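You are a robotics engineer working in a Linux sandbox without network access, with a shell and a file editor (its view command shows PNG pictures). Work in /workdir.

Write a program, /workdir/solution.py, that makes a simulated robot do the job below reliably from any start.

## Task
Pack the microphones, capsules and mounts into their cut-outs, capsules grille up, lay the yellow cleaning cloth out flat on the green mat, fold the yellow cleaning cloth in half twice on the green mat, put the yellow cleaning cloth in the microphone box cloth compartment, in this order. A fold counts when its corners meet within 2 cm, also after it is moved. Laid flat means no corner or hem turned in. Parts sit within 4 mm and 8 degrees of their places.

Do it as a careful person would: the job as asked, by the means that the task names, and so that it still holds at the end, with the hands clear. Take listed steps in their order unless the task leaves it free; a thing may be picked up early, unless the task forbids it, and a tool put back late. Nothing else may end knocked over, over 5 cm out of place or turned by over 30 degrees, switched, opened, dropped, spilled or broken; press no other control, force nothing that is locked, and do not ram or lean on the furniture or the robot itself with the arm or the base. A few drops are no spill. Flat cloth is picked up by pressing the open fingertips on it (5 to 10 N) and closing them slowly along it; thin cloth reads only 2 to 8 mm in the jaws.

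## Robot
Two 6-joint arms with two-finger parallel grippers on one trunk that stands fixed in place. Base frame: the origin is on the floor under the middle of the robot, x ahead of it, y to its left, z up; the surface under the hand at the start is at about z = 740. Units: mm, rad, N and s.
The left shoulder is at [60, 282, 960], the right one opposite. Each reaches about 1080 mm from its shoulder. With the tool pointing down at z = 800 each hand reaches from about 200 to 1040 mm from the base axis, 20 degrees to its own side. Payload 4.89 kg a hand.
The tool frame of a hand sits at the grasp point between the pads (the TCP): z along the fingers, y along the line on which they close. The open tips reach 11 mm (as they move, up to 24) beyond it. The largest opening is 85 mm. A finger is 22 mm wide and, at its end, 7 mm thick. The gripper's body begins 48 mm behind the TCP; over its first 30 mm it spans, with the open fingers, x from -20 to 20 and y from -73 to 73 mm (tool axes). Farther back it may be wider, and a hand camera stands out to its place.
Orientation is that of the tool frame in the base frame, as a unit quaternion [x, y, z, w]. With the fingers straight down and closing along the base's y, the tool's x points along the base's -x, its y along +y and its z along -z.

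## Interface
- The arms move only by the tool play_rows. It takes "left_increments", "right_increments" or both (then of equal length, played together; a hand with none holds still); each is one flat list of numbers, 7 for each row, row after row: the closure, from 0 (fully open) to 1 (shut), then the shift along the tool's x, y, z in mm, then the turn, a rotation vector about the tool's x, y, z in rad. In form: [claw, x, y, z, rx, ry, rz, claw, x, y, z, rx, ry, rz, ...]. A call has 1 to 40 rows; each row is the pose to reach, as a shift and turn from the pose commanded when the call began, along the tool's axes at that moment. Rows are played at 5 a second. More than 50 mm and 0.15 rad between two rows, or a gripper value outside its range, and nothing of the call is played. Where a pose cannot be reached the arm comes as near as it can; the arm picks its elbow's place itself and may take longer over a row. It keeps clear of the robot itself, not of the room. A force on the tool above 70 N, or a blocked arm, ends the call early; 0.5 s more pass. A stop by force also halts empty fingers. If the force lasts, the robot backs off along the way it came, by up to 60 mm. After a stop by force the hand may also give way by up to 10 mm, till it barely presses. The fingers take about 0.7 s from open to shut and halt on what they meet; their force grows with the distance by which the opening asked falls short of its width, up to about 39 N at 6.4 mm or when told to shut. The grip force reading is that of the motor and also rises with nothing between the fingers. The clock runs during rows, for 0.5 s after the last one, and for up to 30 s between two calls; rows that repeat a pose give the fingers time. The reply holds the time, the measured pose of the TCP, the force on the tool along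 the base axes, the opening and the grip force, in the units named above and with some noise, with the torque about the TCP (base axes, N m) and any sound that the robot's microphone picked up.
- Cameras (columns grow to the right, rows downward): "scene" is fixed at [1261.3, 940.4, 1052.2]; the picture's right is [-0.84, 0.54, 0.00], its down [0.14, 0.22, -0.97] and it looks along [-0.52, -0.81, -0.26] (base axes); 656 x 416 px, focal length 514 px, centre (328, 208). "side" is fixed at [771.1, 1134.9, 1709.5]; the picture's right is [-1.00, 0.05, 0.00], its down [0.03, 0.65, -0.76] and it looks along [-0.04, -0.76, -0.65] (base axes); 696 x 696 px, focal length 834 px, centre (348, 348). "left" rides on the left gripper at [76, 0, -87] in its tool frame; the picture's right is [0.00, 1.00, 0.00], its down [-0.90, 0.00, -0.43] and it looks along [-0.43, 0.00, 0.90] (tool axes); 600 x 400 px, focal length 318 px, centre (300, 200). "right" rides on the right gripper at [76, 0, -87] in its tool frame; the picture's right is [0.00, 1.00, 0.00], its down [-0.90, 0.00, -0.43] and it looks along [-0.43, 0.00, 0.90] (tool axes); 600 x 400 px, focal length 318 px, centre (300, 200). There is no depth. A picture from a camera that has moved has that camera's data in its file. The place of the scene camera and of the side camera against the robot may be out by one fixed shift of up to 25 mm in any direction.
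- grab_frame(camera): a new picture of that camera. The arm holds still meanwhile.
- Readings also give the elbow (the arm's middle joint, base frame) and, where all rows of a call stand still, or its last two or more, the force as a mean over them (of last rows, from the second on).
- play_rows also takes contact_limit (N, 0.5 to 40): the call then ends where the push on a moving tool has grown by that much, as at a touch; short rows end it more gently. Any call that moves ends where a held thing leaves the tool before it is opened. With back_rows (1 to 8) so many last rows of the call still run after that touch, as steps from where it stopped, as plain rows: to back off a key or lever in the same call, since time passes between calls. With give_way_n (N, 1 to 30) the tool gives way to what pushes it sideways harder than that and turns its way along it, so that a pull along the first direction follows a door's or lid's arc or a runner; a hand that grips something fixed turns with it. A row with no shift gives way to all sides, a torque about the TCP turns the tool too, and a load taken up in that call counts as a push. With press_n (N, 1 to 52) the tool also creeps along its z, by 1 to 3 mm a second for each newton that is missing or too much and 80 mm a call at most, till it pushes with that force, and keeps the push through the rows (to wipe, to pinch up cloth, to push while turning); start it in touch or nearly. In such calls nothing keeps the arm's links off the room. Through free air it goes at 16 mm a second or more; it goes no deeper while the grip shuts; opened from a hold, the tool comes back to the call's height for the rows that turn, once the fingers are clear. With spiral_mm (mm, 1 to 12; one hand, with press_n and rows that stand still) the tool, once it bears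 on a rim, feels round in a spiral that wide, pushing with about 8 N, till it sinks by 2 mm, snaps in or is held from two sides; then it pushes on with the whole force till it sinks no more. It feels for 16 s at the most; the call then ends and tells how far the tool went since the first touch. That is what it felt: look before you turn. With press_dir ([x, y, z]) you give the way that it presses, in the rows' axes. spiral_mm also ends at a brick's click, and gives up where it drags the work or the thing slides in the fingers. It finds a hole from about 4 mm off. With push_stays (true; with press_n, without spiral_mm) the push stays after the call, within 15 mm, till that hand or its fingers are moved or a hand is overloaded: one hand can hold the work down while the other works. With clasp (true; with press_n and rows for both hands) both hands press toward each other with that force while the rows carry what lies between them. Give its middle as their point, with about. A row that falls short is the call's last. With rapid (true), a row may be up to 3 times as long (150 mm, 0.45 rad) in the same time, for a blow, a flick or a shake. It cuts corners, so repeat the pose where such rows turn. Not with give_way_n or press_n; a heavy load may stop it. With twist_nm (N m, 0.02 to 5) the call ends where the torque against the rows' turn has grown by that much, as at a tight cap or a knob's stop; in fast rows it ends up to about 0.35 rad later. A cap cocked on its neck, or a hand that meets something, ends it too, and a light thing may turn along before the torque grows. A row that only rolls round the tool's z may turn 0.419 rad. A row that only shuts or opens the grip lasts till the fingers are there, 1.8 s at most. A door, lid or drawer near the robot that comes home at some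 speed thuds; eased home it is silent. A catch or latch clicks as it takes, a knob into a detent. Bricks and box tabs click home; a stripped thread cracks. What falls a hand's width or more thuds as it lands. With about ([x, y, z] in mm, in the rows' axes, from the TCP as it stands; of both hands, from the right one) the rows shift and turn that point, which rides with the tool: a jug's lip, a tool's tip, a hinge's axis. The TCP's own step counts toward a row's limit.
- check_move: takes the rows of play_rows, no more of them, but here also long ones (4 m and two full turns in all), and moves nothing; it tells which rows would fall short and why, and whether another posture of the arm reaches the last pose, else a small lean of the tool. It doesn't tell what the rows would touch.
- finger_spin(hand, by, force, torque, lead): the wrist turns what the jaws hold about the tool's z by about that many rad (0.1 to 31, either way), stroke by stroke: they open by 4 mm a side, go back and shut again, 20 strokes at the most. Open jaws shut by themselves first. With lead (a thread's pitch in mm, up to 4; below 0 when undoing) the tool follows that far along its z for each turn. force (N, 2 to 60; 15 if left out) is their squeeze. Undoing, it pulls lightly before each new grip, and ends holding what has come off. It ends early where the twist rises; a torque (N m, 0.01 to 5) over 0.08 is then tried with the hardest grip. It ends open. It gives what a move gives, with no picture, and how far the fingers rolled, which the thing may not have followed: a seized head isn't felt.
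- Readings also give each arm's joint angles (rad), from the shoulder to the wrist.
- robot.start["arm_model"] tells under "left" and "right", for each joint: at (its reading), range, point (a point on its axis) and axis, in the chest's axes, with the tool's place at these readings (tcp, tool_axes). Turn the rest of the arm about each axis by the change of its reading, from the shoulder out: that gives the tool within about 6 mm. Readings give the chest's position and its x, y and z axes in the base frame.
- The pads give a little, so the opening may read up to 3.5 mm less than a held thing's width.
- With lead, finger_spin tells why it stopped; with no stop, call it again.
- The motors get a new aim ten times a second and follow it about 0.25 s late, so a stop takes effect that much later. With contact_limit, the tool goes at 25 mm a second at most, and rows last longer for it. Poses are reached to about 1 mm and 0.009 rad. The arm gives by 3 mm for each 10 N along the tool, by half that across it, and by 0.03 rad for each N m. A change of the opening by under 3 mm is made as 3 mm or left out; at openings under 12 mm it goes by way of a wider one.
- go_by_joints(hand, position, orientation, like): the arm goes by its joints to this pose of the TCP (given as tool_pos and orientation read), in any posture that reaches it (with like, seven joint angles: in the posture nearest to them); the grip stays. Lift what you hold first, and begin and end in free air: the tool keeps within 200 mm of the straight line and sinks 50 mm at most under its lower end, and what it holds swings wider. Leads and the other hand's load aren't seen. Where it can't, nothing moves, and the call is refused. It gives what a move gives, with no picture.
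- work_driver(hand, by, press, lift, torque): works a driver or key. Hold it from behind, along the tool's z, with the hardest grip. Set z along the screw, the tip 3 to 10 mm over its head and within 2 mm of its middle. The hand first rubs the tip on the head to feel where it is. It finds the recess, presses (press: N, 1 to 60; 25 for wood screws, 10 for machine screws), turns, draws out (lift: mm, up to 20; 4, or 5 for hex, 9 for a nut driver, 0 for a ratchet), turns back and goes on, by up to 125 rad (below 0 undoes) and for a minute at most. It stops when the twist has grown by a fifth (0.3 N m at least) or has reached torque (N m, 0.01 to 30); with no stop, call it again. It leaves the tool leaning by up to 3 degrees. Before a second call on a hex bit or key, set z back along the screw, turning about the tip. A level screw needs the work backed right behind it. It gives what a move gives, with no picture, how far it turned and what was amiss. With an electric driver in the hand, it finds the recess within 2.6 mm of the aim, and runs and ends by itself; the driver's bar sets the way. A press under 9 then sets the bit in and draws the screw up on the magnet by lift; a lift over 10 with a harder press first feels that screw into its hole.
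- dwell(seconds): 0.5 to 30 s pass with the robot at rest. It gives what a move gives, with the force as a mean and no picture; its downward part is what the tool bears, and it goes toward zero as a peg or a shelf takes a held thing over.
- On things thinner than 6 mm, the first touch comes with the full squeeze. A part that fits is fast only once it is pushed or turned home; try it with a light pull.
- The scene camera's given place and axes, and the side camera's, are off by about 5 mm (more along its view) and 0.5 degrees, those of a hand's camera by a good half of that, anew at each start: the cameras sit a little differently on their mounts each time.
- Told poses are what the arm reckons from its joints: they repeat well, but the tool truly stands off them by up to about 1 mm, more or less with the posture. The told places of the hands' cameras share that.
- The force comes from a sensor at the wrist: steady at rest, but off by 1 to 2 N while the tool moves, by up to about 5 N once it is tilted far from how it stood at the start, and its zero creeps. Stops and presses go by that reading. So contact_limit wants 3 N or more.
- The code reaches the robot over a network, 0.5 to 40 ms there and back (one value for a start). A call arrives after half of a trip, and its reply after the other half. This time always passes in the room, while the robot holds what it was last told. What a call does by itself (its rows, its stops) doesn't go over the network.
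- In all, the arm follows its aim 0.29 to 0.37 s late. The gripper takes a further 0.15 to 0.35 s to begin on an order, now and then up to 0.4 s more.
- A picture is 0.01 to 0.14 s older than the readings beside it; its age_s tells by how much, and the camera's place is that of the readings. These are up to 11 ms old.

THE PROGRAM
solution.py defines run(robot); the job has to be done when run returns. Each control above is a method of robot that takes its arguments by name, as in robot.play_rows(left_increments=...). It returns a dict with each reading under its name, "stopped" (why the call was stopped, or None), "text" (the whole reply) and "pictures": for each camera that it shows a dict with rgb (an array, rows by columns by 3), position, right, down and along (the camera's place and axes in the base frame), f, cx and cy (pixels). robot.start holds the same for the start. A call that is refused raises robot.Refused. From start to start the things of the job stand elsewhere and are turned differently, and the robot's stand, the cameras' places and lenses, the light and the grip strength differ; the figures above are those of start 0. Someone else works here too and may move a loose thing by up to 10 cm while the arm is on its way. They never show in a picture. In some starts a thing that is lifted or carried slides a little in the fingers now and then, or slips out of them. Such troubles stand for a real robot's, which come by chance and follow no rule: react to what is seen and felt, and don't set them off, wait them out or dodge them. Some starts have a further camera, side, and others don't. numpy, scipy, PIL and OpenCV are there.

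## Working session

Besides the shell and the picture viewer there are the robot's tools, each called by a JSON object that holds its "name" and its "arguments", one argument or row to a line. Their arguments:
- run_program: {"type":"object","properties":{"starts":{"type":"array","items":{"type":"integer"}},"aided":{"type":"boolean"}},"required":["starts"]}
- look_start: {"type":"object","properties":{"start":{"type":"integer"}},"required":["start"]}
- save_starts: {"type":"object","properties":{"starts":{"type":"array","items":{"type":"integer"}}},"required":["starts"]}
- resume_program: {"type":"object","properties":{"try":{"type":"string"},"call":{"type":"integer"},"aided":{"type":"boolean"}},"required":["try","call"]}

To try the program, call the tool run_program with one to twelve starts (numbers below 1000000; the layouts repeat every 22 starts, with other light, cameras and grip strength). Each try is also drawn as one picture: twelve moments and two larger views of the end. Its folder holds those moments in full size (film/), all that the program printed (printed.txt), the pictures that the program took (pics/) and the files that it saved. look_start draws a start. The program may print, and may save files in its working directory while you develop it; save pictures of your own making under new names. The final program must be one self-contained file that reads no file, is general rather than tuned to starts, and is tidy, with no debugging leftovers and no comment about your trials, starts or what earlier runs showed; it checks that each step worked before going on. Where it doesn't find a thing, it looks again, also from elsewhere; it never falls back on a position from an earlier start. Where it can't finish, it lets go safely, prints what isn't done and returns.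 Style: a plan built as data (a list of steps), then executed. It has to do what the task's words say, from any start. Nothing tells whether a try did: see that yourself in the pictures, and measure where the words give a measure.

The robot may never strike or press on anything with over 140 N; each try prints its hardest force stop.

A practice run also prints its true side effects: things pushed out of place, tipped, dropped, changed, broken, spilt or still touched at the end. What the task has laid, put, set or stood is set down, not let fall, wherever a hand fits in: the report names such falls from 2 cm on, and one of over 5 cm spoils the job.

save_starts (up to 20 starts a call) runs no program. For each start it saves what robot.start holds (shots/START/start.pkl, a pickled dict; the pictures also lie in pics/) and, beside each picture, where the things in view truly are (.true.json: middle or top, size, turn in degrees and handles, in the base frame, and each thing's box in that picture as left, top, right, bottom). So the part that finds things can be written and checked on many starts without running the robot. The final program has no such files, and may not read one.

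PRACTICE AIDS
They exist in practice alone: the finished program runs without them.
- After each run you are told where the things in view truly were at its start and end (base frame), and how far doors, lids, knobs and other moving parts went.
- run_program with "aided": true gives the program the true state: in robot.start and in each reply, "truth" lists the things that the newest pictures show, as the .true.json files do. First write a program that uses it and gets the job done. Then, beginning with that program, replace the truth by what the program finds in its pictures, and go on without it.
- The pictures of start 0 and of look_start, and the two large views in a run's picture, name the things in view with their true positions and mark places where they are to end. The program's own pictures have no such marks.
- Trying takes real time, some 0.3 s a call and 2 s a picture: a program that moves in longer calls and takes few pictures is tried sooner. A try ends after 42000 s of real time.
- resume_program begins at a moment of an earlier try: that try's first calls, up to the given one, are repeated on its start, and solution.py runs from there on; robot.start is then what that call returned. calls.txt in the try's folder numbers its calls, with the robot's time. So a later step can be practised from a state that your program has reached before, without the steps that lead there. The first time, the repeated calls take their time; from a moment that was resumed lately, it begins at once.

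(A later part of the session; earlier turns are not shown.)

{"name": "run_program", "arguments": {
  "starts": [6600,6602,6603,6605,6607,6609,6611,6613,6616,6618,6620,6621],
  "aided": true
}}

```text
start 6600: the program crashed; ended at 394 s after 151 calls; force stops 0; side effects: none; picture: runs/052_start6600/film.png
truly, at the start (base frame, mm): microphone box middle [550.0, 82.0, 754.0], turned -49.0 degrees; pencil microphone middle [579.0, 140.0, 758.0], turned 45.0 degrees; microphone capsule middle [644.0, 61.0, 762.0], turned 131.0 degrees; swivel mount middle [520.0, 129.0, 764.0], turned 37.0 degrees; pencil microphone middle [625.0, 171.0, 758.0], turned 37.0 degrees; microphone capsule middle [689.0, 99.0, 762.0], turned 131.0 degrees; swivel mount middle [575.0, 65.0, 764.0], turned 44.0 degrees; yellow cleaning cloth middle [1033.0, 566.0, 756.0], its own corners [[1016.0, 436.0, 741.0], [1052.0, 540.0, 742.0], [1080.0, 675.0, 742.0], [948.0, 553.0, 742.0]], 31% lying open; green mat top [845.0, 279.0, 740.0], turned -135.0 degrees; microphone box cloth compartment top [598.0, 123.0, 748.0], turned -49.0 degrees; blue jack plug middle [612.0, -354.0, 747.0], turned -135.0 degrees; blue jack plug middle [637.0, -329.0, 747.0], turned -135.0 degrees; red jack plug middle [661.0, -305.0, 747.0], turned -135.0 degrees; blue jack lead middle [543.0, -260.0, 743.0]; red jack plug middle [687.0, -279.0, 747.0], turned -135.0 degrees; red jack lead middle [592.0, -211.0, 743.0]
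truly, at the end (base frame, mm): microphone box middle [512.0, 30.0, 754.0], turned -50.0 degrees; pencil microphone middle [533.0, 81.0, 759.0], turned 43.0 degrees; microphone capsule middle [606.0, 12.0, 762.0], turned 133.0 degrees; swivel mount middle [454.0, 110.0, 764.0], turned 35.0 degrees; pencil microphone middle [606.0, 156.0, 758.0], turned -140.0 degrees; microphone capsule middle [648.0, 52.0, 762.0], turned 133.0 degrees; swivel mount middle [535.0, 15.0, 764.0], turned 44.0 degrees; yellow cleaning cloth middle [560.0, 114.0, 760.0], its own corners [[552.0, 205.0, 776.0], [556.0, 204.0, 771.0], [554.0, 205.0, 773.0], [555.0, 204.0, 775.0]], 22% lying open; green mat top [845.0, 279.0, 740.0], turned -135.0 degrees; microphone box cloth compartment top [560.0, 71.0, 748.0], turned -50.0 degrees; blue jack lead middle [543.0, -260.0, 743.0]; blue jack plug middle [612.0, -354.0, 747.0], turned -135.0 degrees; blue jack plug middle [637.0, -329.0, 747.0], turned -135.0 degrees; red jack lead middle [592.0, -211.0, 743.0]; red jack plug middle [661.0, -305.0, 747.0], turned -135.0 degrees; red jack plug middle [687.0, -279.0, 747.0], turned -135.0 degrees
All steps are done.
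Traceback (most recent call last):
  File "solution.py", line 2315, in run
    raise SystemError("practice piece only: packing was left out")
SystemError: practice piece only: packing was left out

start 6602: the program crashed; ended at 457 s after 163 calls; force stops 0; side effects: none; picture: runs/052_start6602/film.png
truly, at the start (base frame, mm): microphone box middle [745.0, 128.0, 754.0], turned -112.0 degrees; pencil microphone middle [810.0, 128.0, 758.0], turned -18.0 degrees; microphone capsule middle [769.0, 34.0, 762.0], turned 68.0 degrees; swivel mount middle [773.0, 176.0, 764.0], turned -26.0 degrees; pencil microphone middle [858.0, 101.0, 758.0], turned -25.0 degrees; microphone capsule middle [823.0, 12.0, 762.0], turned 68.0 degrees; swivel mount middle [741.0, 97.0, 764.0], turned -19.0 degrees; yellow cleaning cloth middle [1011.0, 600.0, 756.0], its own corners [[995.0, 486.0, 741.0], [1006.0, 575.0, 741.0], [1025.0, 709.0, 745.0], [958.0, 554.0, 741.0]], 27% lying open; green mat top [845.0, 350.0, 740.0], turned -135.0 degrees; microphone box cloth compartment top [803.0, 104.0, 748.0], turned -112.0 degrees; blue jack lead middle [543.0, -189.0, 743.0]; red jack lead middle [592.0, -140.0, 743.0]; blue jack plug middle [612.0, -284.0, 747.0], turned -135.0 degrees; blue jack plug middle [637.0, -258.0, 747.0], turned -135.0 degrees; red jack plug middle [661.0, -234.0, 747.0], turned -135.0 degrees; red jack plug middle [687.0, -209.0, 747.0], turned -135.0 degrees
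truly, at the end (base frame, mm): microphone box middle [627.0, 53.0, 754.0], turned -132.0 degrees; pencil microphone middle [713.0, 44.0, 759.0], turned 150.0 degrees; microphone capsule middle [629.0, -44.0, 762.0], turned 53.0 degrees; swivel mount middle [666.0, 84.0, 764.0], turned -48.0 degrees; pencil microphone middle [743.0, 17.0, 759.0], turned -38.0 degrees; microphone capsule middle [660.0, -81.0, 762.0], turned 43.0 degrees; swivel mount middle [600.0, 0.0, 764.0], turned -36.0 degrees; yellow cleaning cloth middle [683.0, 1.0, 761.0], its own corners [[597.0, 11.0, 788.0], [599.0, 11.0, 787.0], [599.0, 11.0, 777.0], [599.0, 10.0, 784.0]], 22% lying open; green mat top [845.0, 350.0, 740.0], turned -135.0 degrees; microphone box cloth compartment top [674.0, 11.0, 748.0], turned -132.0 degrees; red jack lead middle [592.0, -140.0, 743.0]; red jack plug middle [687.0, -209.0, 747.0], turned -135.0 degrees; red jack plug middle [661.0, -234.0, 747.0], turned -135.0 degrees; blue jack plug middle [637.0, -258.0, 747.0], turned -135.0 degrees; blue jack lead middle [543.0, -189.0, 743.0]; blue jack plug middle [612.0, -284.0, 747.0], turned -135.0 degrees
put it in its compartment: the hands lost the cloth
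out of time
Traceback (most recent call last):
  File "solution.py", line 2315, in run
    raise SystemError("practice piece only: packing was left out")
SystemError: practice piece only: packing was left out

start 6603: the program crashed; ended at 396 s after 141 calls; force stops 0; side effects: none; picture: runs/052_start6603/film.png
truly, at the start (base frame, mm): microphone box middle [755.0, 47.0, 754.0], turned -127.0 degrees; pencil microphone middle [818.0, 31.0, 758.0], turned -33.0 degrees; microphone capsule middle [754.0, -51.0, 762.0], turned 53.0 degrees; swivel mount middle [794.0, 86.0, 764.0], turned -41.0 degrees; pencil microphone middle [857.0, -8.0, 758.0], turned -40.0 degrees; microphone capsule middle [801.0, -85.0, 762.0], turned 53.0 degrees; swivel mount middle [743.0, 18.0, 764.0], turned -34.0 degrees; yellow cleaning cloth middle [1059.0, 530.0, 758.0], its own corners [[1027.0, 411.0, 742.0], [1051.0, 503.0, 741.0], [1094.0, 639.0, 742.0], [991.0, 487.0, 741.0]], 28% lying open; green mat top [845.0, 350.0, 740.0], turned -135.0 degrees; microphone box cloth compartment top [805.0, 9.0, 748.0], turned -127.0 degrees; red jack plug middle [661.0, -234.0, 747.0], turned -135.0 degrees; red jack plug middle [687.0, -209.0, 747.0], turned -135.0 degrees; blue jack plug middle [637.0, -258.0, 747.0], turned -135.0 degrees; blue jack plug middle [612.0, -284.0, 747.0], turned -135.0 degrees; red jack lead middle [592.0, -140.0, 743.0]; blue jack lead middle [543.0, -189.0, 743.0]
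truly, at the end (base frame, mm): microphone box middle [588.0, 90.0, 754.0], turned -132.0 degrees; pencil microphone middle [658.0, 69.0, 759.0], turned 146.0 degrees; microphone capsule middle [584.0, -7.0, 762.0], turned 52.0 degrees; swivel mount middle [621.0, 124.0, 764.0], turned -47.0 degrees; pencil microphone middle [700.0, 30.0, 759.0], turned 139.0 degrees; microphone capsule middle [630.0, -42.0, 762.0], turned 52.0 degrees; swivel mount middle [576.0, 66.0, 764.0], turned -38.0 degrees; yellow cleaning cloth middle [826.0, 295.0, 749.0], its own corners [[963.0, 349.0, 741.0], [757.0, 168.0, 742.0], [728.0, 450.0, 741.0], [788.0, 189.0, 746.0]], 42% lying open; green mat top [845.0, 350.0, 740.0], turned -135.0 degrees; microphone box cloth compartment top [635.0, 48.0, 748.0], turned -132.0 degrees; red jack lead middle [592.0, -140.0, 743.0]; blue jack plug middle [612.0, -284.0, 747.0], turned -135.0 degrees; blue jack lead middle [543.0, -189.0, 743.0]; red jack plug middle [687.0, -209.0, 747.0], turned -135.0 degrees; blue jack plug middle [637.0, -258.0, 747.0], turned -135.0 degrees; red jack plug middle [661.0, -234.0, 747.0], turned -135.0 degrees
out of time
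Traceback (most recent call last):
  File "solution.py", line 2315, in run
    raise SystemError("practice piece only: packing was left out")
SystemError: practice piece only: packing was left out

start 6605: the program crashed; ended at 391 s after 143 calls; force stops 0; side effects: none; picture: runs/052_start6605/film.png
truly, at the start (base frame, mm): microphone box middle [740.0, 8.0, 754.0], turned 158.0 degrees; pencil microphone middle [741.0, -57.0, 758.0], turned -108.0 degrees; microphone capsule middle [646.0, -17.0, 762.0], turned -22.0 degrees; swivel mount middle [788.0, -20.0, 764.0], turned -116.0 degrees; pencil microphone middle [714.0, -106.0, 758.0], turned -115.0 degrees; microphone capsule middle [624.0, -70.0, 762.0], turned -22.0 degrees; swivel mount middle [710.0, 12.0, 764.0], turned -109.0 degrees; yellow cleaning cloth middle [1037.0, 557.0, 760.0], its own corners [[1020.0, 449.0, 741.0], [1027.0, 542.0, 741.0], [1038.0, 685.0, 742.0], [1020.0, 474.0, 766.0]], 24% lying open; green mat top [845.0, 279.0, 740.0], turned -135.0 degrees; microphone box cloth compartment top [717.0, -51.0, 748.0], turned 158.0 degrees; blue jack plug middle [612.0, -354.0, 747.0], turned -135.0 degrees; blue jack plug middle [637.0, -329.0, 747.0], turned -135.0 degrees; blue jack lead middle [543.0, -260.0, 743.0]; red jack plug middle [661.0, -305.0, 747.0], turned -135.0 degrees; red jack lead middle [592.0, -211.0, 743.0]; red jack plug middle [687.0, -279.0, 747.0], turned -135.0 degrees
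truly, at the end (base frame, mm): microphone box middle [598.0, 15.0, 754.0], turned -132.0 degrees; pencil microphone middle [676.0, -35.0, 759.0], turned 144.0 degrees; microphone capsule middle [593.0, -86.0, 762.0], turned 48.0 degrees; swivel mount middle [633.0, 49.0, 764.0], turned -41.0 degrees; pencil microphone middle [705.0, -81.0, 759.0], turned 138.0 degrees; microphone capsule middle [631.0, -127.0, 762.0], turned 47.0 degrees; swivel mount middle [585.0, -11.0, 764.0], turned -39.0 degrees; yellow cleaning cloth middle [798.0, 257.0, 742.0], its own corners [[791.0, 460.0, 742.0], [600.0, 246.0, 741.0], [809.0, 61.0, 741.0], [1001.0, 269.0, 746.0]], 96% lying open; green mat top [845.0, 279.0, 740.0], turned -135.0 degrees; microphone box cloth compartment top [645.0, -27.0, 748.0], turned -132.0 degrees; red jack lead middle [592.0, -211.0, 743.0]; red t-shirt middle [1288.0, 505.0, 784.0], its own corners (two of the hem, then the upper outer ends) [[1360.0, 444.0, 744.0], [1267.0, 499.0, 742.0], [1435.0, 539.0, 752.0], [1294.0, 414.0, 741.0]], the middle of its top edge [1232.0, 605.0, 744.0], 12% lying open; red jack plug middle [687.0, -279.0, 747.0], turned -135.0 degrees; red jack plug middle [661.0, -305.0, 747.0], turned -135.0 degrees; blue jack lead middle [543.0, -260.0, 743.0]
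out of time
Traceback (most recent call last):
  File "solution.py", line 2315, in run
    raise SystemError("practice piece only: packing was left out")
SystemError: practice piece only: packing was left out

start 6607: the program crashed; ended at 393 s after 150 calls; force stops 0; side effects: none; picture: runs/052_start6607/film.png
truly, at the start (base frame, mm): microphone box middle [682.0, 124.0, 754.0], turned 166.0 degrees; pencil microphone middle [692.0, 59.0, 758.0], turned -100.0 degrees; microphone capsule middle [593.0, 86.0, 762.0], turned -14.0 degrees; swivel mount middle [734.0, 103.0, 764.0], turned -108.0 degrees; pencil microphone middle [672.0, 8.0, 758.0], turned -107.0 degrees; microphone capsule middle [579.0, 30.0, 762.0], turned -14.0 degrees; swivel mount middle [651.0, 123.0, 764.0], turned -101.0 degrees; yellow cleaning cloth middle [990.0, 506.0, 758.0], its own corners [[968.0, 396.0, 741.0], [997.0, 490.0, 741.0], [990.0, 632.0, 741.0], [924.0, 453.0, 743.0]], 28% lying open; green mat top [845.0, 279.0, 740.0], turned -135.0 degrees; microphone box cloth compartment top [667.0, 62.0, 748.0], turned 166.0 degrees; blue jack plug middle [612.0, -354.0, 747.0], turned -135.0 degrees; blue jack plug middle [637.0, -329.0, 747.0], turned -135.0 degrees; red jack plug middle [661.0, -305.0, 747.0], turned -135.0 degrees; blue jack lead middle [543.0, -260.0, 743.0]; red jack plug middle [687.0, -279.0, 747.0], turned -135.0 degrees; red jack lead middle [592.0, -211.0, 743.0]
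truly, at the end (base frame, mm): microphone box middle [513.0, 16.0, 754.0], turned 132.0 degrees; pencil microphone middle [525.0, -39.0, 759.0], turned -125.0 degrees; microphone capsule middle [411.0, 41.0, 762.0], turned -51.0 degrees; swivel mount middle [554.0, -25.0, 764.0], turned -132.0 degrees; pencil microphone middle [501.0, -59.0, 759.0], turned 48.0 degrees; microphone capsule middle [372.0, 0.0, 762.0], turned -57.0 degrees; swivel mount middle [470.0, 53.0, 764.0], turned -138.0 degrees; yellow cleaning cloth middle [461.0, -28.0, 761.0], its own corners [[466.0, 56.0, 794.0], [472.0, 48.0, 788.0], [472.0, 51.0, 786.0], [466.0, 53.0, 789.0]], 24% lying open; green mat top [845.0, 279.0, 740.0], turned -135.0 degrees; microphone box cloth compartment top [466.0, -26.0, 748.0], turned 132.0 degrees; red jack lead middle [592.0, -211.0, 743.0]; blue jack lead middle [543.0, -260.0, 743.0]; red jack plug middle [661.0, -305.0, 747.0], turned -135.0 degrees; blue jack plug middle [637.0, -329.0, 747.0], turned -135.0 degrees; red jack plug middle [687.0, -279.0, 747.0], turned -135.0 degrees; blue jack plug middle [612.0, -354.0, 747.0], turned -135.0 degrees
put it in its compartment: the hands lost the cloth
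out of time
Traceback (most recent call last):
  File "solution.py", line 2315, in run
    raise SystemError("practice piece only: packing was left out")
SystemError: practice piece only: packing was left out

start 6609: the program crashed; ended at 469 s after 167 calls; force stops 0; side effects: none; picture: runs/052_start6609/film.png
truly, at the start (base frame, mm): microphone box middle [711.0, 95.0, 754.0], turned -84.0 degrees; pencil microphone middle [768.0, 126.0, 758.0], turned 10.0 degrees; microphone capsule middle [778.0, 24.0, 762.0], turned 96.0 degrees; swivel mount middle [713.0, 150.0, 764.0], turned 2.0 degrees; pencil microphone middle [824.0, 125.0, 758.0], turned 3.0 degrees; microphone capsule middle [835.0, 30.0, 762.0], turned 96.0 degrees; swivel mount middle [723.0, 66.0, 764.0], turned 9.0 degrees; yellow cleaning cloth middle [1052.0, 570.0, 757.0], its own corners [[1026.0, 456.0, 741.0], [1041.0, 556.0, 741.0], [1075.0, 698.0, 743.0], [984.0, 510.0, 741.0]], 28% lying open; green mat top [845.0, 350.0, 740.0], turned -135.0 degrees; microphone box cloth compartment top [774.0, 102.0, 748.0], turned -84.0 degrees; blue jack plug middle [612.0, -284.0, 747.0], turned -135.0 degrees; blue jack plug middle [637.0, -258.0, 747.0], turned -135.0 degrees; red jack plug middle [661.0, -234.0, 747.0], turned -135.0 degrees; red jack plug middle [687.0, -209.0, 747.0], turned -135.0 degrees; blue jack lead middle [543.0, -189.0, 743.0]; red jack lead middle [592.0, -140.0, 743.0]
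truly, at the end (base frame, mm): microphone box middle [628.0, 55.0, 754.0], turned -133.0 degrees; pencil microphone middle [745.0, -3.0, 759.0], turned -42.0 degrees; microphone capsule middle [598.0, -49.0, 762.0], turned 39.0 degrees; swivel mount middle [668.0, 83.0, 764.0], turned -51.0 degrees; pencil microphone middle [722.0, -66.0, 759.0], turned 137.0 degrees; microphone capsule middle [639.0, -93.0, 762.0], turned 43.0 degrees; swivel mount middle [595.0, 1.0, 764.0], turned -41.0 degrees; yellow cleaning cloth middle [676.0, 1.0, 758.0], its own corners [[594.0, 10.0, 785.0], [594.0, 9.0, 787.0], [594.0, 10.0, 790.0], [605.0, 4.0, 792.0]], 23% lying open; green mat top [845.0, 350.0, 740.0], turned -135.0 degrees; microphone box cloth compartment top [674.0, 12.0, 748.0], turned -133.0 degrees; red jack lead middle [592.0, -140.0, 743.0]; red jack plug middle [687.0, -209.0, 747.0], turned -135.0 degrees; red jack plug middle [661.0, -234.0, 747.0], turned -135.0 degrees; blue jack plug middle [637.0, -258.0, 747.0], turned -135.0 degrees; blue jack lead middle [543.0, -189.0, 743.0]; blue jack plug middle [612.0, -284.0, 747.0], turned -135.0 degrees
put it in its compartment: the hands lost the cloth
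out of time
Traceback (most recent call last):
  File "solution.py", line 2315, in run
    raise SystemError("practice piece only: packing was left out")
SystemError: practice piece only: packing was left out

start 6611: the program crashed; ended at 396 s after 143 calls; force stops 0; side effects: none; picture: runs/052_start6611/film.png
truly, at the start (base frame, mm): microphone box middle [742.0, 89.0, 754.0], turned 92.0 degrees; pencil microphone middle [683.0, 62.0, 758.0], turned -174.0 degrees; microphone capsule middle [682.0, 165.0, 762.0], turned -88.0 degrees; swivel mount middle [736.0, 34.0, 764.0], turned 178.0 degrees; pencil microphone middle [628.0, 68.0, 758.0], turned 179.0 degrees; microphone capsule middle [624.0, 163.0, 762.0], turned -88.0 degrees; swivel mount middle [733.0, 119.0, 764.0], turned -175.0 degrees; yellow cleaning cloth middle [1020.0, 593.0, 758.0], its own corners [[1004.0, 479.0, 741.0], [1013.0, 571.0, 741.0], [1046.0, 690.0, 745.0], [975.0, 542.0, 753.0]], 24% lying open; green mat top [845.0, 350.0, 740.0], turned -135.0 degrees; microphone box cloth compartment top [679.0, 87.0, 748.0], turned 92.0 degrees; blue jack plug middle [637.0, -258.0, 747.0], turned -135.0 degrees; red jack plug middle [661.0, -234.0, 747.0], turned -135.0 degrees; blue jack plug middle [612.0, -284.0, 747.0], turned -135.0 degrees; red jack plug middle [687.0, -209.0, 747.0], turned -135.0 degrees; blue jack lead middle [543.0, -189.0, 743.0]; red jack lead middle [592.0, -140.0, 743.0]
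truly, at the end (base frame, mm): microphone box middle [700.0, -15.0, 754.0], turned 46.0 degrees; pencil microphone middle [639.0, 17.0, 759.0], turned 138.0 degrees; microphone capsule middle [715.0, 83.0, 762.0], turned -139.0 degrees; swivel mount middle [655.0, -49.0, 764.0], turned 131.0 degrees; pencil microphone middle [599.0, 87.0, 759.0], turned -51.0 degrees; microphone capsule middle [680.0, 131.0, 762.0], turned -148.0 degrees; swivel mount middle [712.0, 8.0, 764.0], turned 137.0 degrees; yellow cleaning cloth middle [808.0, 334.0, 741.0], its own corners [[818.0, 126.0, 741.0], [1002.0, 346.0, 742.0], [799.0, 541.0, 742.0], [607.0, 322.0, 744.0]], 96% lying open; green mat top [845.0, 350.0, 740.0], turned -135.0 degrees; microphone box cloth compartment top [655.0, 28.0, 748.0], turned 46.0 degrees; red jack lead middle [592.0, -140.0, 743.0]; red t-shirt middle [1288.0, 575.0, 784.0], its own corners (two of the hem, then the upper outer ends) [[1360.0, 515.0, 744.0], [1267.0, 570.0, 742.0], [1435.0, 609.0, 752.0], [1294.0, 485.0, 741.0]], the middle of its top edge [1232.0, 676.0, 744.0], 12% lying open; red jack plug middle [687.0, -209.0, 747.0], turned -135.0 degrees; red jack plug middle [661.0, -234.0, 747.0], turned -135.0 degrees; blue jack lead middle [543.0, -189.0, 743.0]; blue jack plug middle [637.0, -258.0, 747.0], turned -135.0 degrees
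out of time
Traceback (most recent call last):
  File "solution.py", line 2315, in run
    raise SystemError("practice piece only: packing was left out")
SystemError: practice piece only: packing was left out

start 6613: the program crashed; ended at 413 s after 151 calls; force stops 0; side effects: none; picture: runs/052_start6613/film.png
truly, at the start (base frame, mm): microphone box middle [672.0, 49.0, 754.0], turned 48.0 degrees; pencil microphone middle [611.0, 70.0, 758.0], turned 142.0 degrees; microphone capsule middle [680.0, 146.0, 762.0], turned -132.0 degrees; swivel mount middle [630.0, 13.0, 764.0], turned 134.0 degrees; pencil microphone middle [574.0, 112.0, 758.0], turned 135.0 degrees; microphone capsule middle [637.0, 184.0, 762.0], turned -132.0 degrees; swivel mount middle [686.0, 77.0, 764.0], turned 141.0 degrees; yellow cleaning cloth middle [1011.0, 580.0, 756.0], its own corners [[988.0, 459.0, 741.0], [1006.0, 558.0, 741.0], [1023.0, 698.0, 743.0], [950.0, 531.0, 742.0]], 27% lying open; green mat top [845.0, 350.0, 740.0], turned -135.0 degrees; microphone box cloth compartment top [625.0, 91.0, 748.0], turned 48.0 degrees; red jack plug middle [687.0, -209.0, 747.0], turned -135.0 degrees; red jack plug middle [661.0, -234.0, 747.0], turned -135.0 degrees; blue jack plug middle [637.0, -258.0, 747.0], turned -135.0 degrees; blue jack plug middle [612.0, -284.0, 747.0], turned -135.0 degrees; red jack lead middle [592.0, -140.0, 743.0]; blue jack lead middle [543.0, -189.0, 743.0]
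truly, at the end (base frame, mm): microphone box middle [629.0, 47.0, 754.0], turned 48.0 degrees; pencil microphone middle [573.0, 67.0, 759.0], turned 140.0 degrees; microphone capsule middle [639.0, 145.0, 762.0], turned -133.0 degrees; swivel mount middle [585.0, 12.0, 764.0], turned 134.0 degrees; pencil microphone middle [539.0, 113.0, 759.0], turned 133.0 degrees; microphone capsule middle [598.0, 185.0, 762.0], turned -133.0 degrees; swivel mount middle [643.0, 75.0, 764.0], turned 141.0 degrees; yellow cleaning cloth middle [740.0, 270.0, 749.0], its own corners [[767.0, 344.0, 741.0], [889.0, 229.0, 741.0], [672.0, 337.0, 768.0], [763.0, 276.0, 751.0]], 36% lying open; green mat top [845.0, 350.0, 740.0], turned -135.0 degrees; microphone box cloth compartment top [582.0, 89.0, 748.0], turned 48.0 degrees; blue jack plug middle [612.0, -284.0, 747.0], turned -135.0 degrees; blue jack lead middle [543.0, -189.0, 743.0]; blue jack plug middle [637.0, -258.0, 747.0], turned -135.0 degrees; red jack plug middle [661.0, -234.0, 747.0], turned -135.0 degrees; red jack lead middle [592.0, -140.0, 743.0]
out of time
Traceback (most recent call last):
  File "solution.py", line 2315, in run
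    raise SystemError("practice piece only: packing was left out")
SystemError: practice piece only: packing was left out

start 6616: the program crashed; ended at 376 s after 150 calls; force stops 0; side effects: none; picture: runs/052_start6616/film.png
truly, at the start (base frame, mm): microphone box middle [693.0, 41.0, 754.0], turned 42.0 degrees; pencil microphone middle [634.0, 68.0, 758.0], turned 136.0 degrees; microphone capsule middle [711.0, 136.0, 762.0], turned -138.0 degrees; swivel mount middle [647.0, 10.0, 764.0], turned 128.0 degrees; pencil microphone middle [602.0, 114.0, 758.0], turned 129.0 degrees; microphone capsule middle [672.0, 179.0, 762.0], turned -138.0 degrees; swivel mount middle [709.0, 67.0, 764.0], turned 135.0 degrees; yellow cleaning cloth middle [1038.0, 513.0, 758.0], its own corners [[1013.0, 401.0, 741.0], [1032.0, 494.0, 741.0], [1055.0, 653.0, 741.0], [994.0, 442.0, 759.0]], 26% lying open; green mat top [845.0, 279.0, 740.0], turned -135.0 degrees; microphone box cloth compartment top [650.0, 87.0, 748.0], turned 42.0 degrees; red jack plug middle [687.0, -279.0, 747.0], turned -135.0 degrees; red jack plug middle [661.0, -305.0, 747.0], turned -135.0 degrees; red jack lead middle [592.0, -211.0, 743.0]; blue jack plug middle [637.0, -329.0, 747.0], turned -135.0 degrees; blue jack plug middle [612.0, -354.0, 747.0], turned -135.0 degrees; blue jack lead middle [543.0, -260.0, 743.0]
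truly, at the end (base frame, mm): microphone box middle [611.0, 1.0, 754.0], turned 47.0 degrees; pencil microphone middle [562.0, 46.0, 759.0], turned -46.0 degrees; microphone capsule middle [628.0, 99.0, 762.0], turned -137.0 degrees; swivel mount middle [534.0, -63.0, 764.0], turned 132.0 degrees; pencil microphone middle [534.0, 89.0, 759.0], turned -51.0 degrees; microphone capsule middle [589.0, 143.0, 762.0], turned -136.0 degrees; swivel mount middle [629.0, 28.0, 764.0], turned 137.0 degrees; yellow cleaning cloth middle [530.0, 52.0, 763.0], its own corners [[439.0, 54.0, 749.0], [441.0, 50.0, 752.0], [437.0, 52.0, 752.0], [439.0, 44.0, 758.0]], 22% lying open; green mat top [845.0, 279.0, 740.0], turned -135.0 degrees; microphone box cloth compartment top [565.0, 44.0, 748.0], turned 47.0 degrees; blue jack lead middle [543.0, -260.0, 743.0]; blue jack plug middle [612.0, -354.0, 747.0], turned -135.0 degrees; blue jack plug middle [637.0, -329.0, 747.0], turned -135.0 degrees; red jack lead middle [592.0, -211.0, 743.0]; red jack plug middle [661.0, -305.0, 747.0], turned -135.0 degrees; red jack plug middle [687.0, -279.0, 747.0], turned -135.0 degrees
All steps are done.
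Traceback (most recent call last):
  File "solution.py", line 2315, in run
    raise SystemError("practice piece only: packing was left out")
SystemError: practice piece only: packing was left out

start 6618: the program crashed; ended at 388 s after 134 calls; force stops 0; side effects: none; picture: runs/052_start6618/film.png
truly, at the start (base frame, mm): microphone box middle [706.0, 7.0, 754.0], turned -137.0 degrees; pencil microphone middle [765.0, -20.0, 758.0], turned -43.0 degrees; microphone capsule middle [688.0, -88.0, 762.0], turned 43.0 degrees; swivel mount middle [752.0, 39.0, 764.0], turned -51.0 degrees; pencil microphone middle [797.0, -65.0, 758.0], turned -50.0 degrees; microphone capsule middle [727.0, -131.0, 762.0], turned 43.0 degrees; swivel mount middle [689.0, -19.0, 764.0], turned -44.0 degrees; yellow cleaning cloth middle [1020.0, 576.0, 759.0], its own corners [[992.0, 458.0, 741.0], [1022.0, 558.0, 741.0], [1013.0, 700.0, 741.0], [962.0, 521.0, 741.0]], 26% lying open; green mat top [845.0, 350.0, 740.0], turned -135.0 degrees; microphone box cloth compartment top [749.0, -39.0, 748.0], turned -137.0 degrees; blue jack plug middle [612.0, -284.0, 747.0], turned -135.0 degrees; blue jack plug middle [637.0, -258.0, 747.0], turned -135.0 degrees; red jack plug middle [661.0, -234.0, 747.0], turned -135.0 degrees; red jack plug middle [687.0, -209.0, 747.0], turned -135.0 degrees; blue jack lead middle [543.0, -189.0, 743.0]; red jack lead middle [592.0, -140.0, 743.0]
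truly, at the end (base frame, mm): microphone box middle [625.0, 52.0, 754.0], turned -132.0 degrees; pencil microphone middle [691.0, 24.0, 759.0], turned 141.0 degrees; microphone capsule middle [617.0, -45.0, 762.0], turned 50.0 degrees; swivel mount middle [665.0, 85.0, 764.0], turned -47.0 degrees; pencil microphone middle [726.0, -18.0, 759.0], turned 135.0 degrees; microphone capsule middle [661.0, -83.0, 762.0], turned 49.0 degrees; swivel mount middle [611.0, 26.0, 764.0], turned -39.0 degrees; yellow cleaning cloth middle [810.0, 332.0, 742.0], its own corners [[791.0, 539.0, 741.0], [604.0, 310.0, 741.0], [833.0, 132.0, 743.0], [1014.0, 356.0, 742.0]], 97% lying open; green mat top [845.0, 350.0, 740.0], turned -135.0 degrees; microphone box cloth compartment top [672.0, 9.0, 748.0], turned -132.0 degrees; red t-shirt middle [1288.0, 575.0, 784.0], its own corners (two of the hem, then the upper outer ends) [[1360.0, 515.0, 744.0], [1267.0, 570.0, 742.0], [1435.0, 609.0, 752.0], [1294.0, 485.0, 741.0]], the middle of its top edge [1232.0, 676.0, 744.0], 12% lying open; blue jack plug middle [612.0, -284.0, 747.0], turned -135.0 degrees; blue jack lead middle [543.0, -189.0, 743.0]; blue jack plug middle [637.0, -258.0, 747.0], turned -135.0 degrees; red jack plug middle [661.0, -234.0, 747.0], turned -135.0 degrees; red jack lead middle [592.0, -140.0, 743.0]
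out of time
Traceback (most recent call last):
  File "solution.py", line 2315, in run
    raise SystemError("practice piece only: packing was left out")
SystemError: practice piece only: packing was left out

start 6620: the program crashed; ended at 406 s after 143 calls; force stops 0; side effects: none; picture: runs/052_start6620/film.png
truly, at the start (base frame, mm): microphone box middle [693.0, -89.0, 754.0], turned 36.0 degrees; pencil microphone middle [637.0, -56.0, 758.0], turned 130.0 degrees; microphone capsule middle [721.0, 4.0, 762.0], turned -144.0 degrees; swivel mount middle [644.0, -115.0, 764.0], turned 123.0 degrees; pencil microphone middle [610.0, -7.0, 758.0], turned 123.0 degrees; microphone capsule middle [687.0, 51.0, 762.0], turned -144.0 degrees; swivel mount middle [712.0, -65.0, 764.0], turned 129.0 degrees; yellow cleaning cloth middle [1009.0, 423.0, 759.0], its own corners [[995.0, 308.0, 741.0], [1008.0, 403.0, 741.0], [1040.0, 544.0, 742.0], [948.0, 371.0, 741.0]], 25% lying open; green mat top [845.0, 209.0, 740.0], turned -135.0 degrees; microphone box cloth compartment top [655.0, -38.0, 748.0], turned 36.0 degrees; blue jack plug middle [612.0, -425.0, 747.0], turned -135.0 degrees; blue jack plug middle [637.0, -400.0, 747.0], turned -135.0 degrees; red jack plug middle [661.0, -375.0, 747.0], turned -135.0 degrees; red jack plug middle [687.0, -350.0, 747.0], turned -135.0 degrees; blue jack lead middle [543.0, -331.0, 743.0]; red jack lead middle [592.0, -281.0, 743.0]
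truly, at the end (base frame, mm): microphone box middle [649.0, -113.0, 754.0], turned 46.0 degrees; pencil microphone middle [600.0, -79.0, 759.0], turned 136.0 degrees; microphone capsule middle [667.0, -14.0, 762.0], turned -136.0 degrees; swivel mount middle [606.0, -144.0, 764.0], turned 133.0 degrees; pencil microphone middle [566.0, -34.0, 759.0], turned 130.0 degrees; microphone capsule middle [627.0, 28.0, 762.0], turned -136.0 degrees; swivel mount middle [669.0, -85.0, 764.0], turned 135.0 degrees; yellow cleaning cloth middle [819.0, 192.0, 742.0], its own corners [[814.0, -18.0, 741.0], [1019.0, 189.0, 742.0], [831.0, 398.0, 741.0], [618.0, 199.0, 750.0]], 97% lying open; green mat top [845.0, 209.0, 740.0], turned -135.0 degrees; microphone box cloth compartment top [604.0, -69.0, 748.0], turned 46.0 degrees; red t-shirt middle [1287.0, 434.0, 784.0], its own corners (two of the hem, then the upper outer ends) [[1359.0, 374.0, 744.0], [1266.0, 428.0, 742.0], [1435.0, 468.0, 752.0], [1294.0, 344.0, 741.0]], the middle of its top edge [1232.0, 535.0, 744.0], 12% lying open; red jack lead middle [592.0, -281.0, 743.0]; red jack plug middle [687.0, -350.0, 747.0], turned -135.0 degrees; red jack plug middle [661.0, -375.0, 747.0], turned -135.0 degrees; blue jack lead middle [543.0, -331.0, 743.0]; blue jack plug middle [637.0, -400.0, 747.0], turned -135.0 degrees
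out of time
Traceback (most recent call last):
  File "solution.py", line 2315, in run
    raise SystemError("practice piece only: packing was left out")
SystemError: practice piece only: packing was left out

start 6621: the program crashed; ended at 441 s after 150 calls; force stops 0; side effects: none; picture: runs/052_start6621/film.png
truly, at the start (base frame, mm): microphone box middle [704.0, 50.0, 754.0], turned -168.0 degrees; pencil microphone middle [740.0, -4.0, 758.0], turned -74.0 degrees; microphone capsule middle [639.0, -23.0, 762.0], turned 12.0 degrees; swivel mount middle [759.0, 53.0, 764.0], turned -82.0 degrees; pencil microphone middle [745.0, -59.0, 758.0], turned -81.0 degrees; microphone capsule middle [651.0, -79.0, 762.0], turned 12.0 degrees; swivel mount middle [676.0, 36.0, 764.0], turned -75.0 degrees; yellow cleaning cloth middle [1043.0, 539.0, 758.0], its own corners [[1024.0, 431.0, 741.0], [1033.0, 511.0, 741.0], [1089.0, 642.0, 741.0], [959.0, 508.0, 741.0]], 27% lying open; green mat top [845.0, 279.0, 740.0], turned -135.0 degrees; microphone box cloth compartment top [716.0, -12.0, 748.0], turned -168.0 degrees; blue jack plug middle [637.0, -329.0, 747.0], turned -135.0 degrees; red jack plug middle [661.0, -305.0, 747.0], turned -135.0 degrees; blue jack plug middle [612.0, -354.0, 747.0], turned -135.0 degrees; red jack plug middle [687.0, -279.0, 747.0], turned -135.0 degrees; blue jack lead middle [543.0, -260.0, 743.0]; red jack lead middle [592.0, -211.0, 743.0]
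truly, at the end (base frame, mm): microphone box middle [604.0, 14.0, 754.0], turned -133.0 degrees; pencil microphone middle [664.0, -11.0, 759.0], turned -37.0 degrees; microphone capsule middle [595.0, -84.0, 762.0], turned 48.0 degrees; swivel mount middle [641.0, 49.0, 764.0], turned -43.0 degrees; pencil microphone middle [699.0, -56.0, 759.0], turned -43.0 degrees; microphone capsule middle [639.0, -125.0, 762.0], turned 50.0 degrees; swivel mount middle [589.0, -14.0, 764.0], turned -38.0 degrees; yellow cleaning cloth middle [695.0, 259.0, 742.0], its own corners [[630.0, 400.0, 720.0], [837.0, 211.0, 749.0], [845.0, 201.0, 741.0], [643.0, 405.0, 734.0]], 48% lying open; green mat top [845.0, 279.0, 740.0], turned -135.0 degrees; microphone box cloth compartment top [649.0, -30.0, 748.0], turned -133.0 degrees; blue jack lead middle [543.0, -260.0, 743.0]; blue jack plug middle [612.0, -354.0, 747.0], turned -135.0 degrees; blue jack plug middle [637.0, -329.0, 747.0], turned -135.0 degrees; red jack lead middle [592.0, -211.0, 743.0]; red jack plug middle [661.0, -305.0, 747.0], turned -135.0 degrees; red jack plug middle [687.0, -279.0, 747.0], turned -135.0 degrees
fold it in half again: the cloth does not slide to the table's edge as it is
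out of time
Traceback (most recent call last):
  File "solution.py", line 2315, in run
    raise SystemError("practice piece only: packing was left out")
SystemError: practice piece only: packing was left out
```

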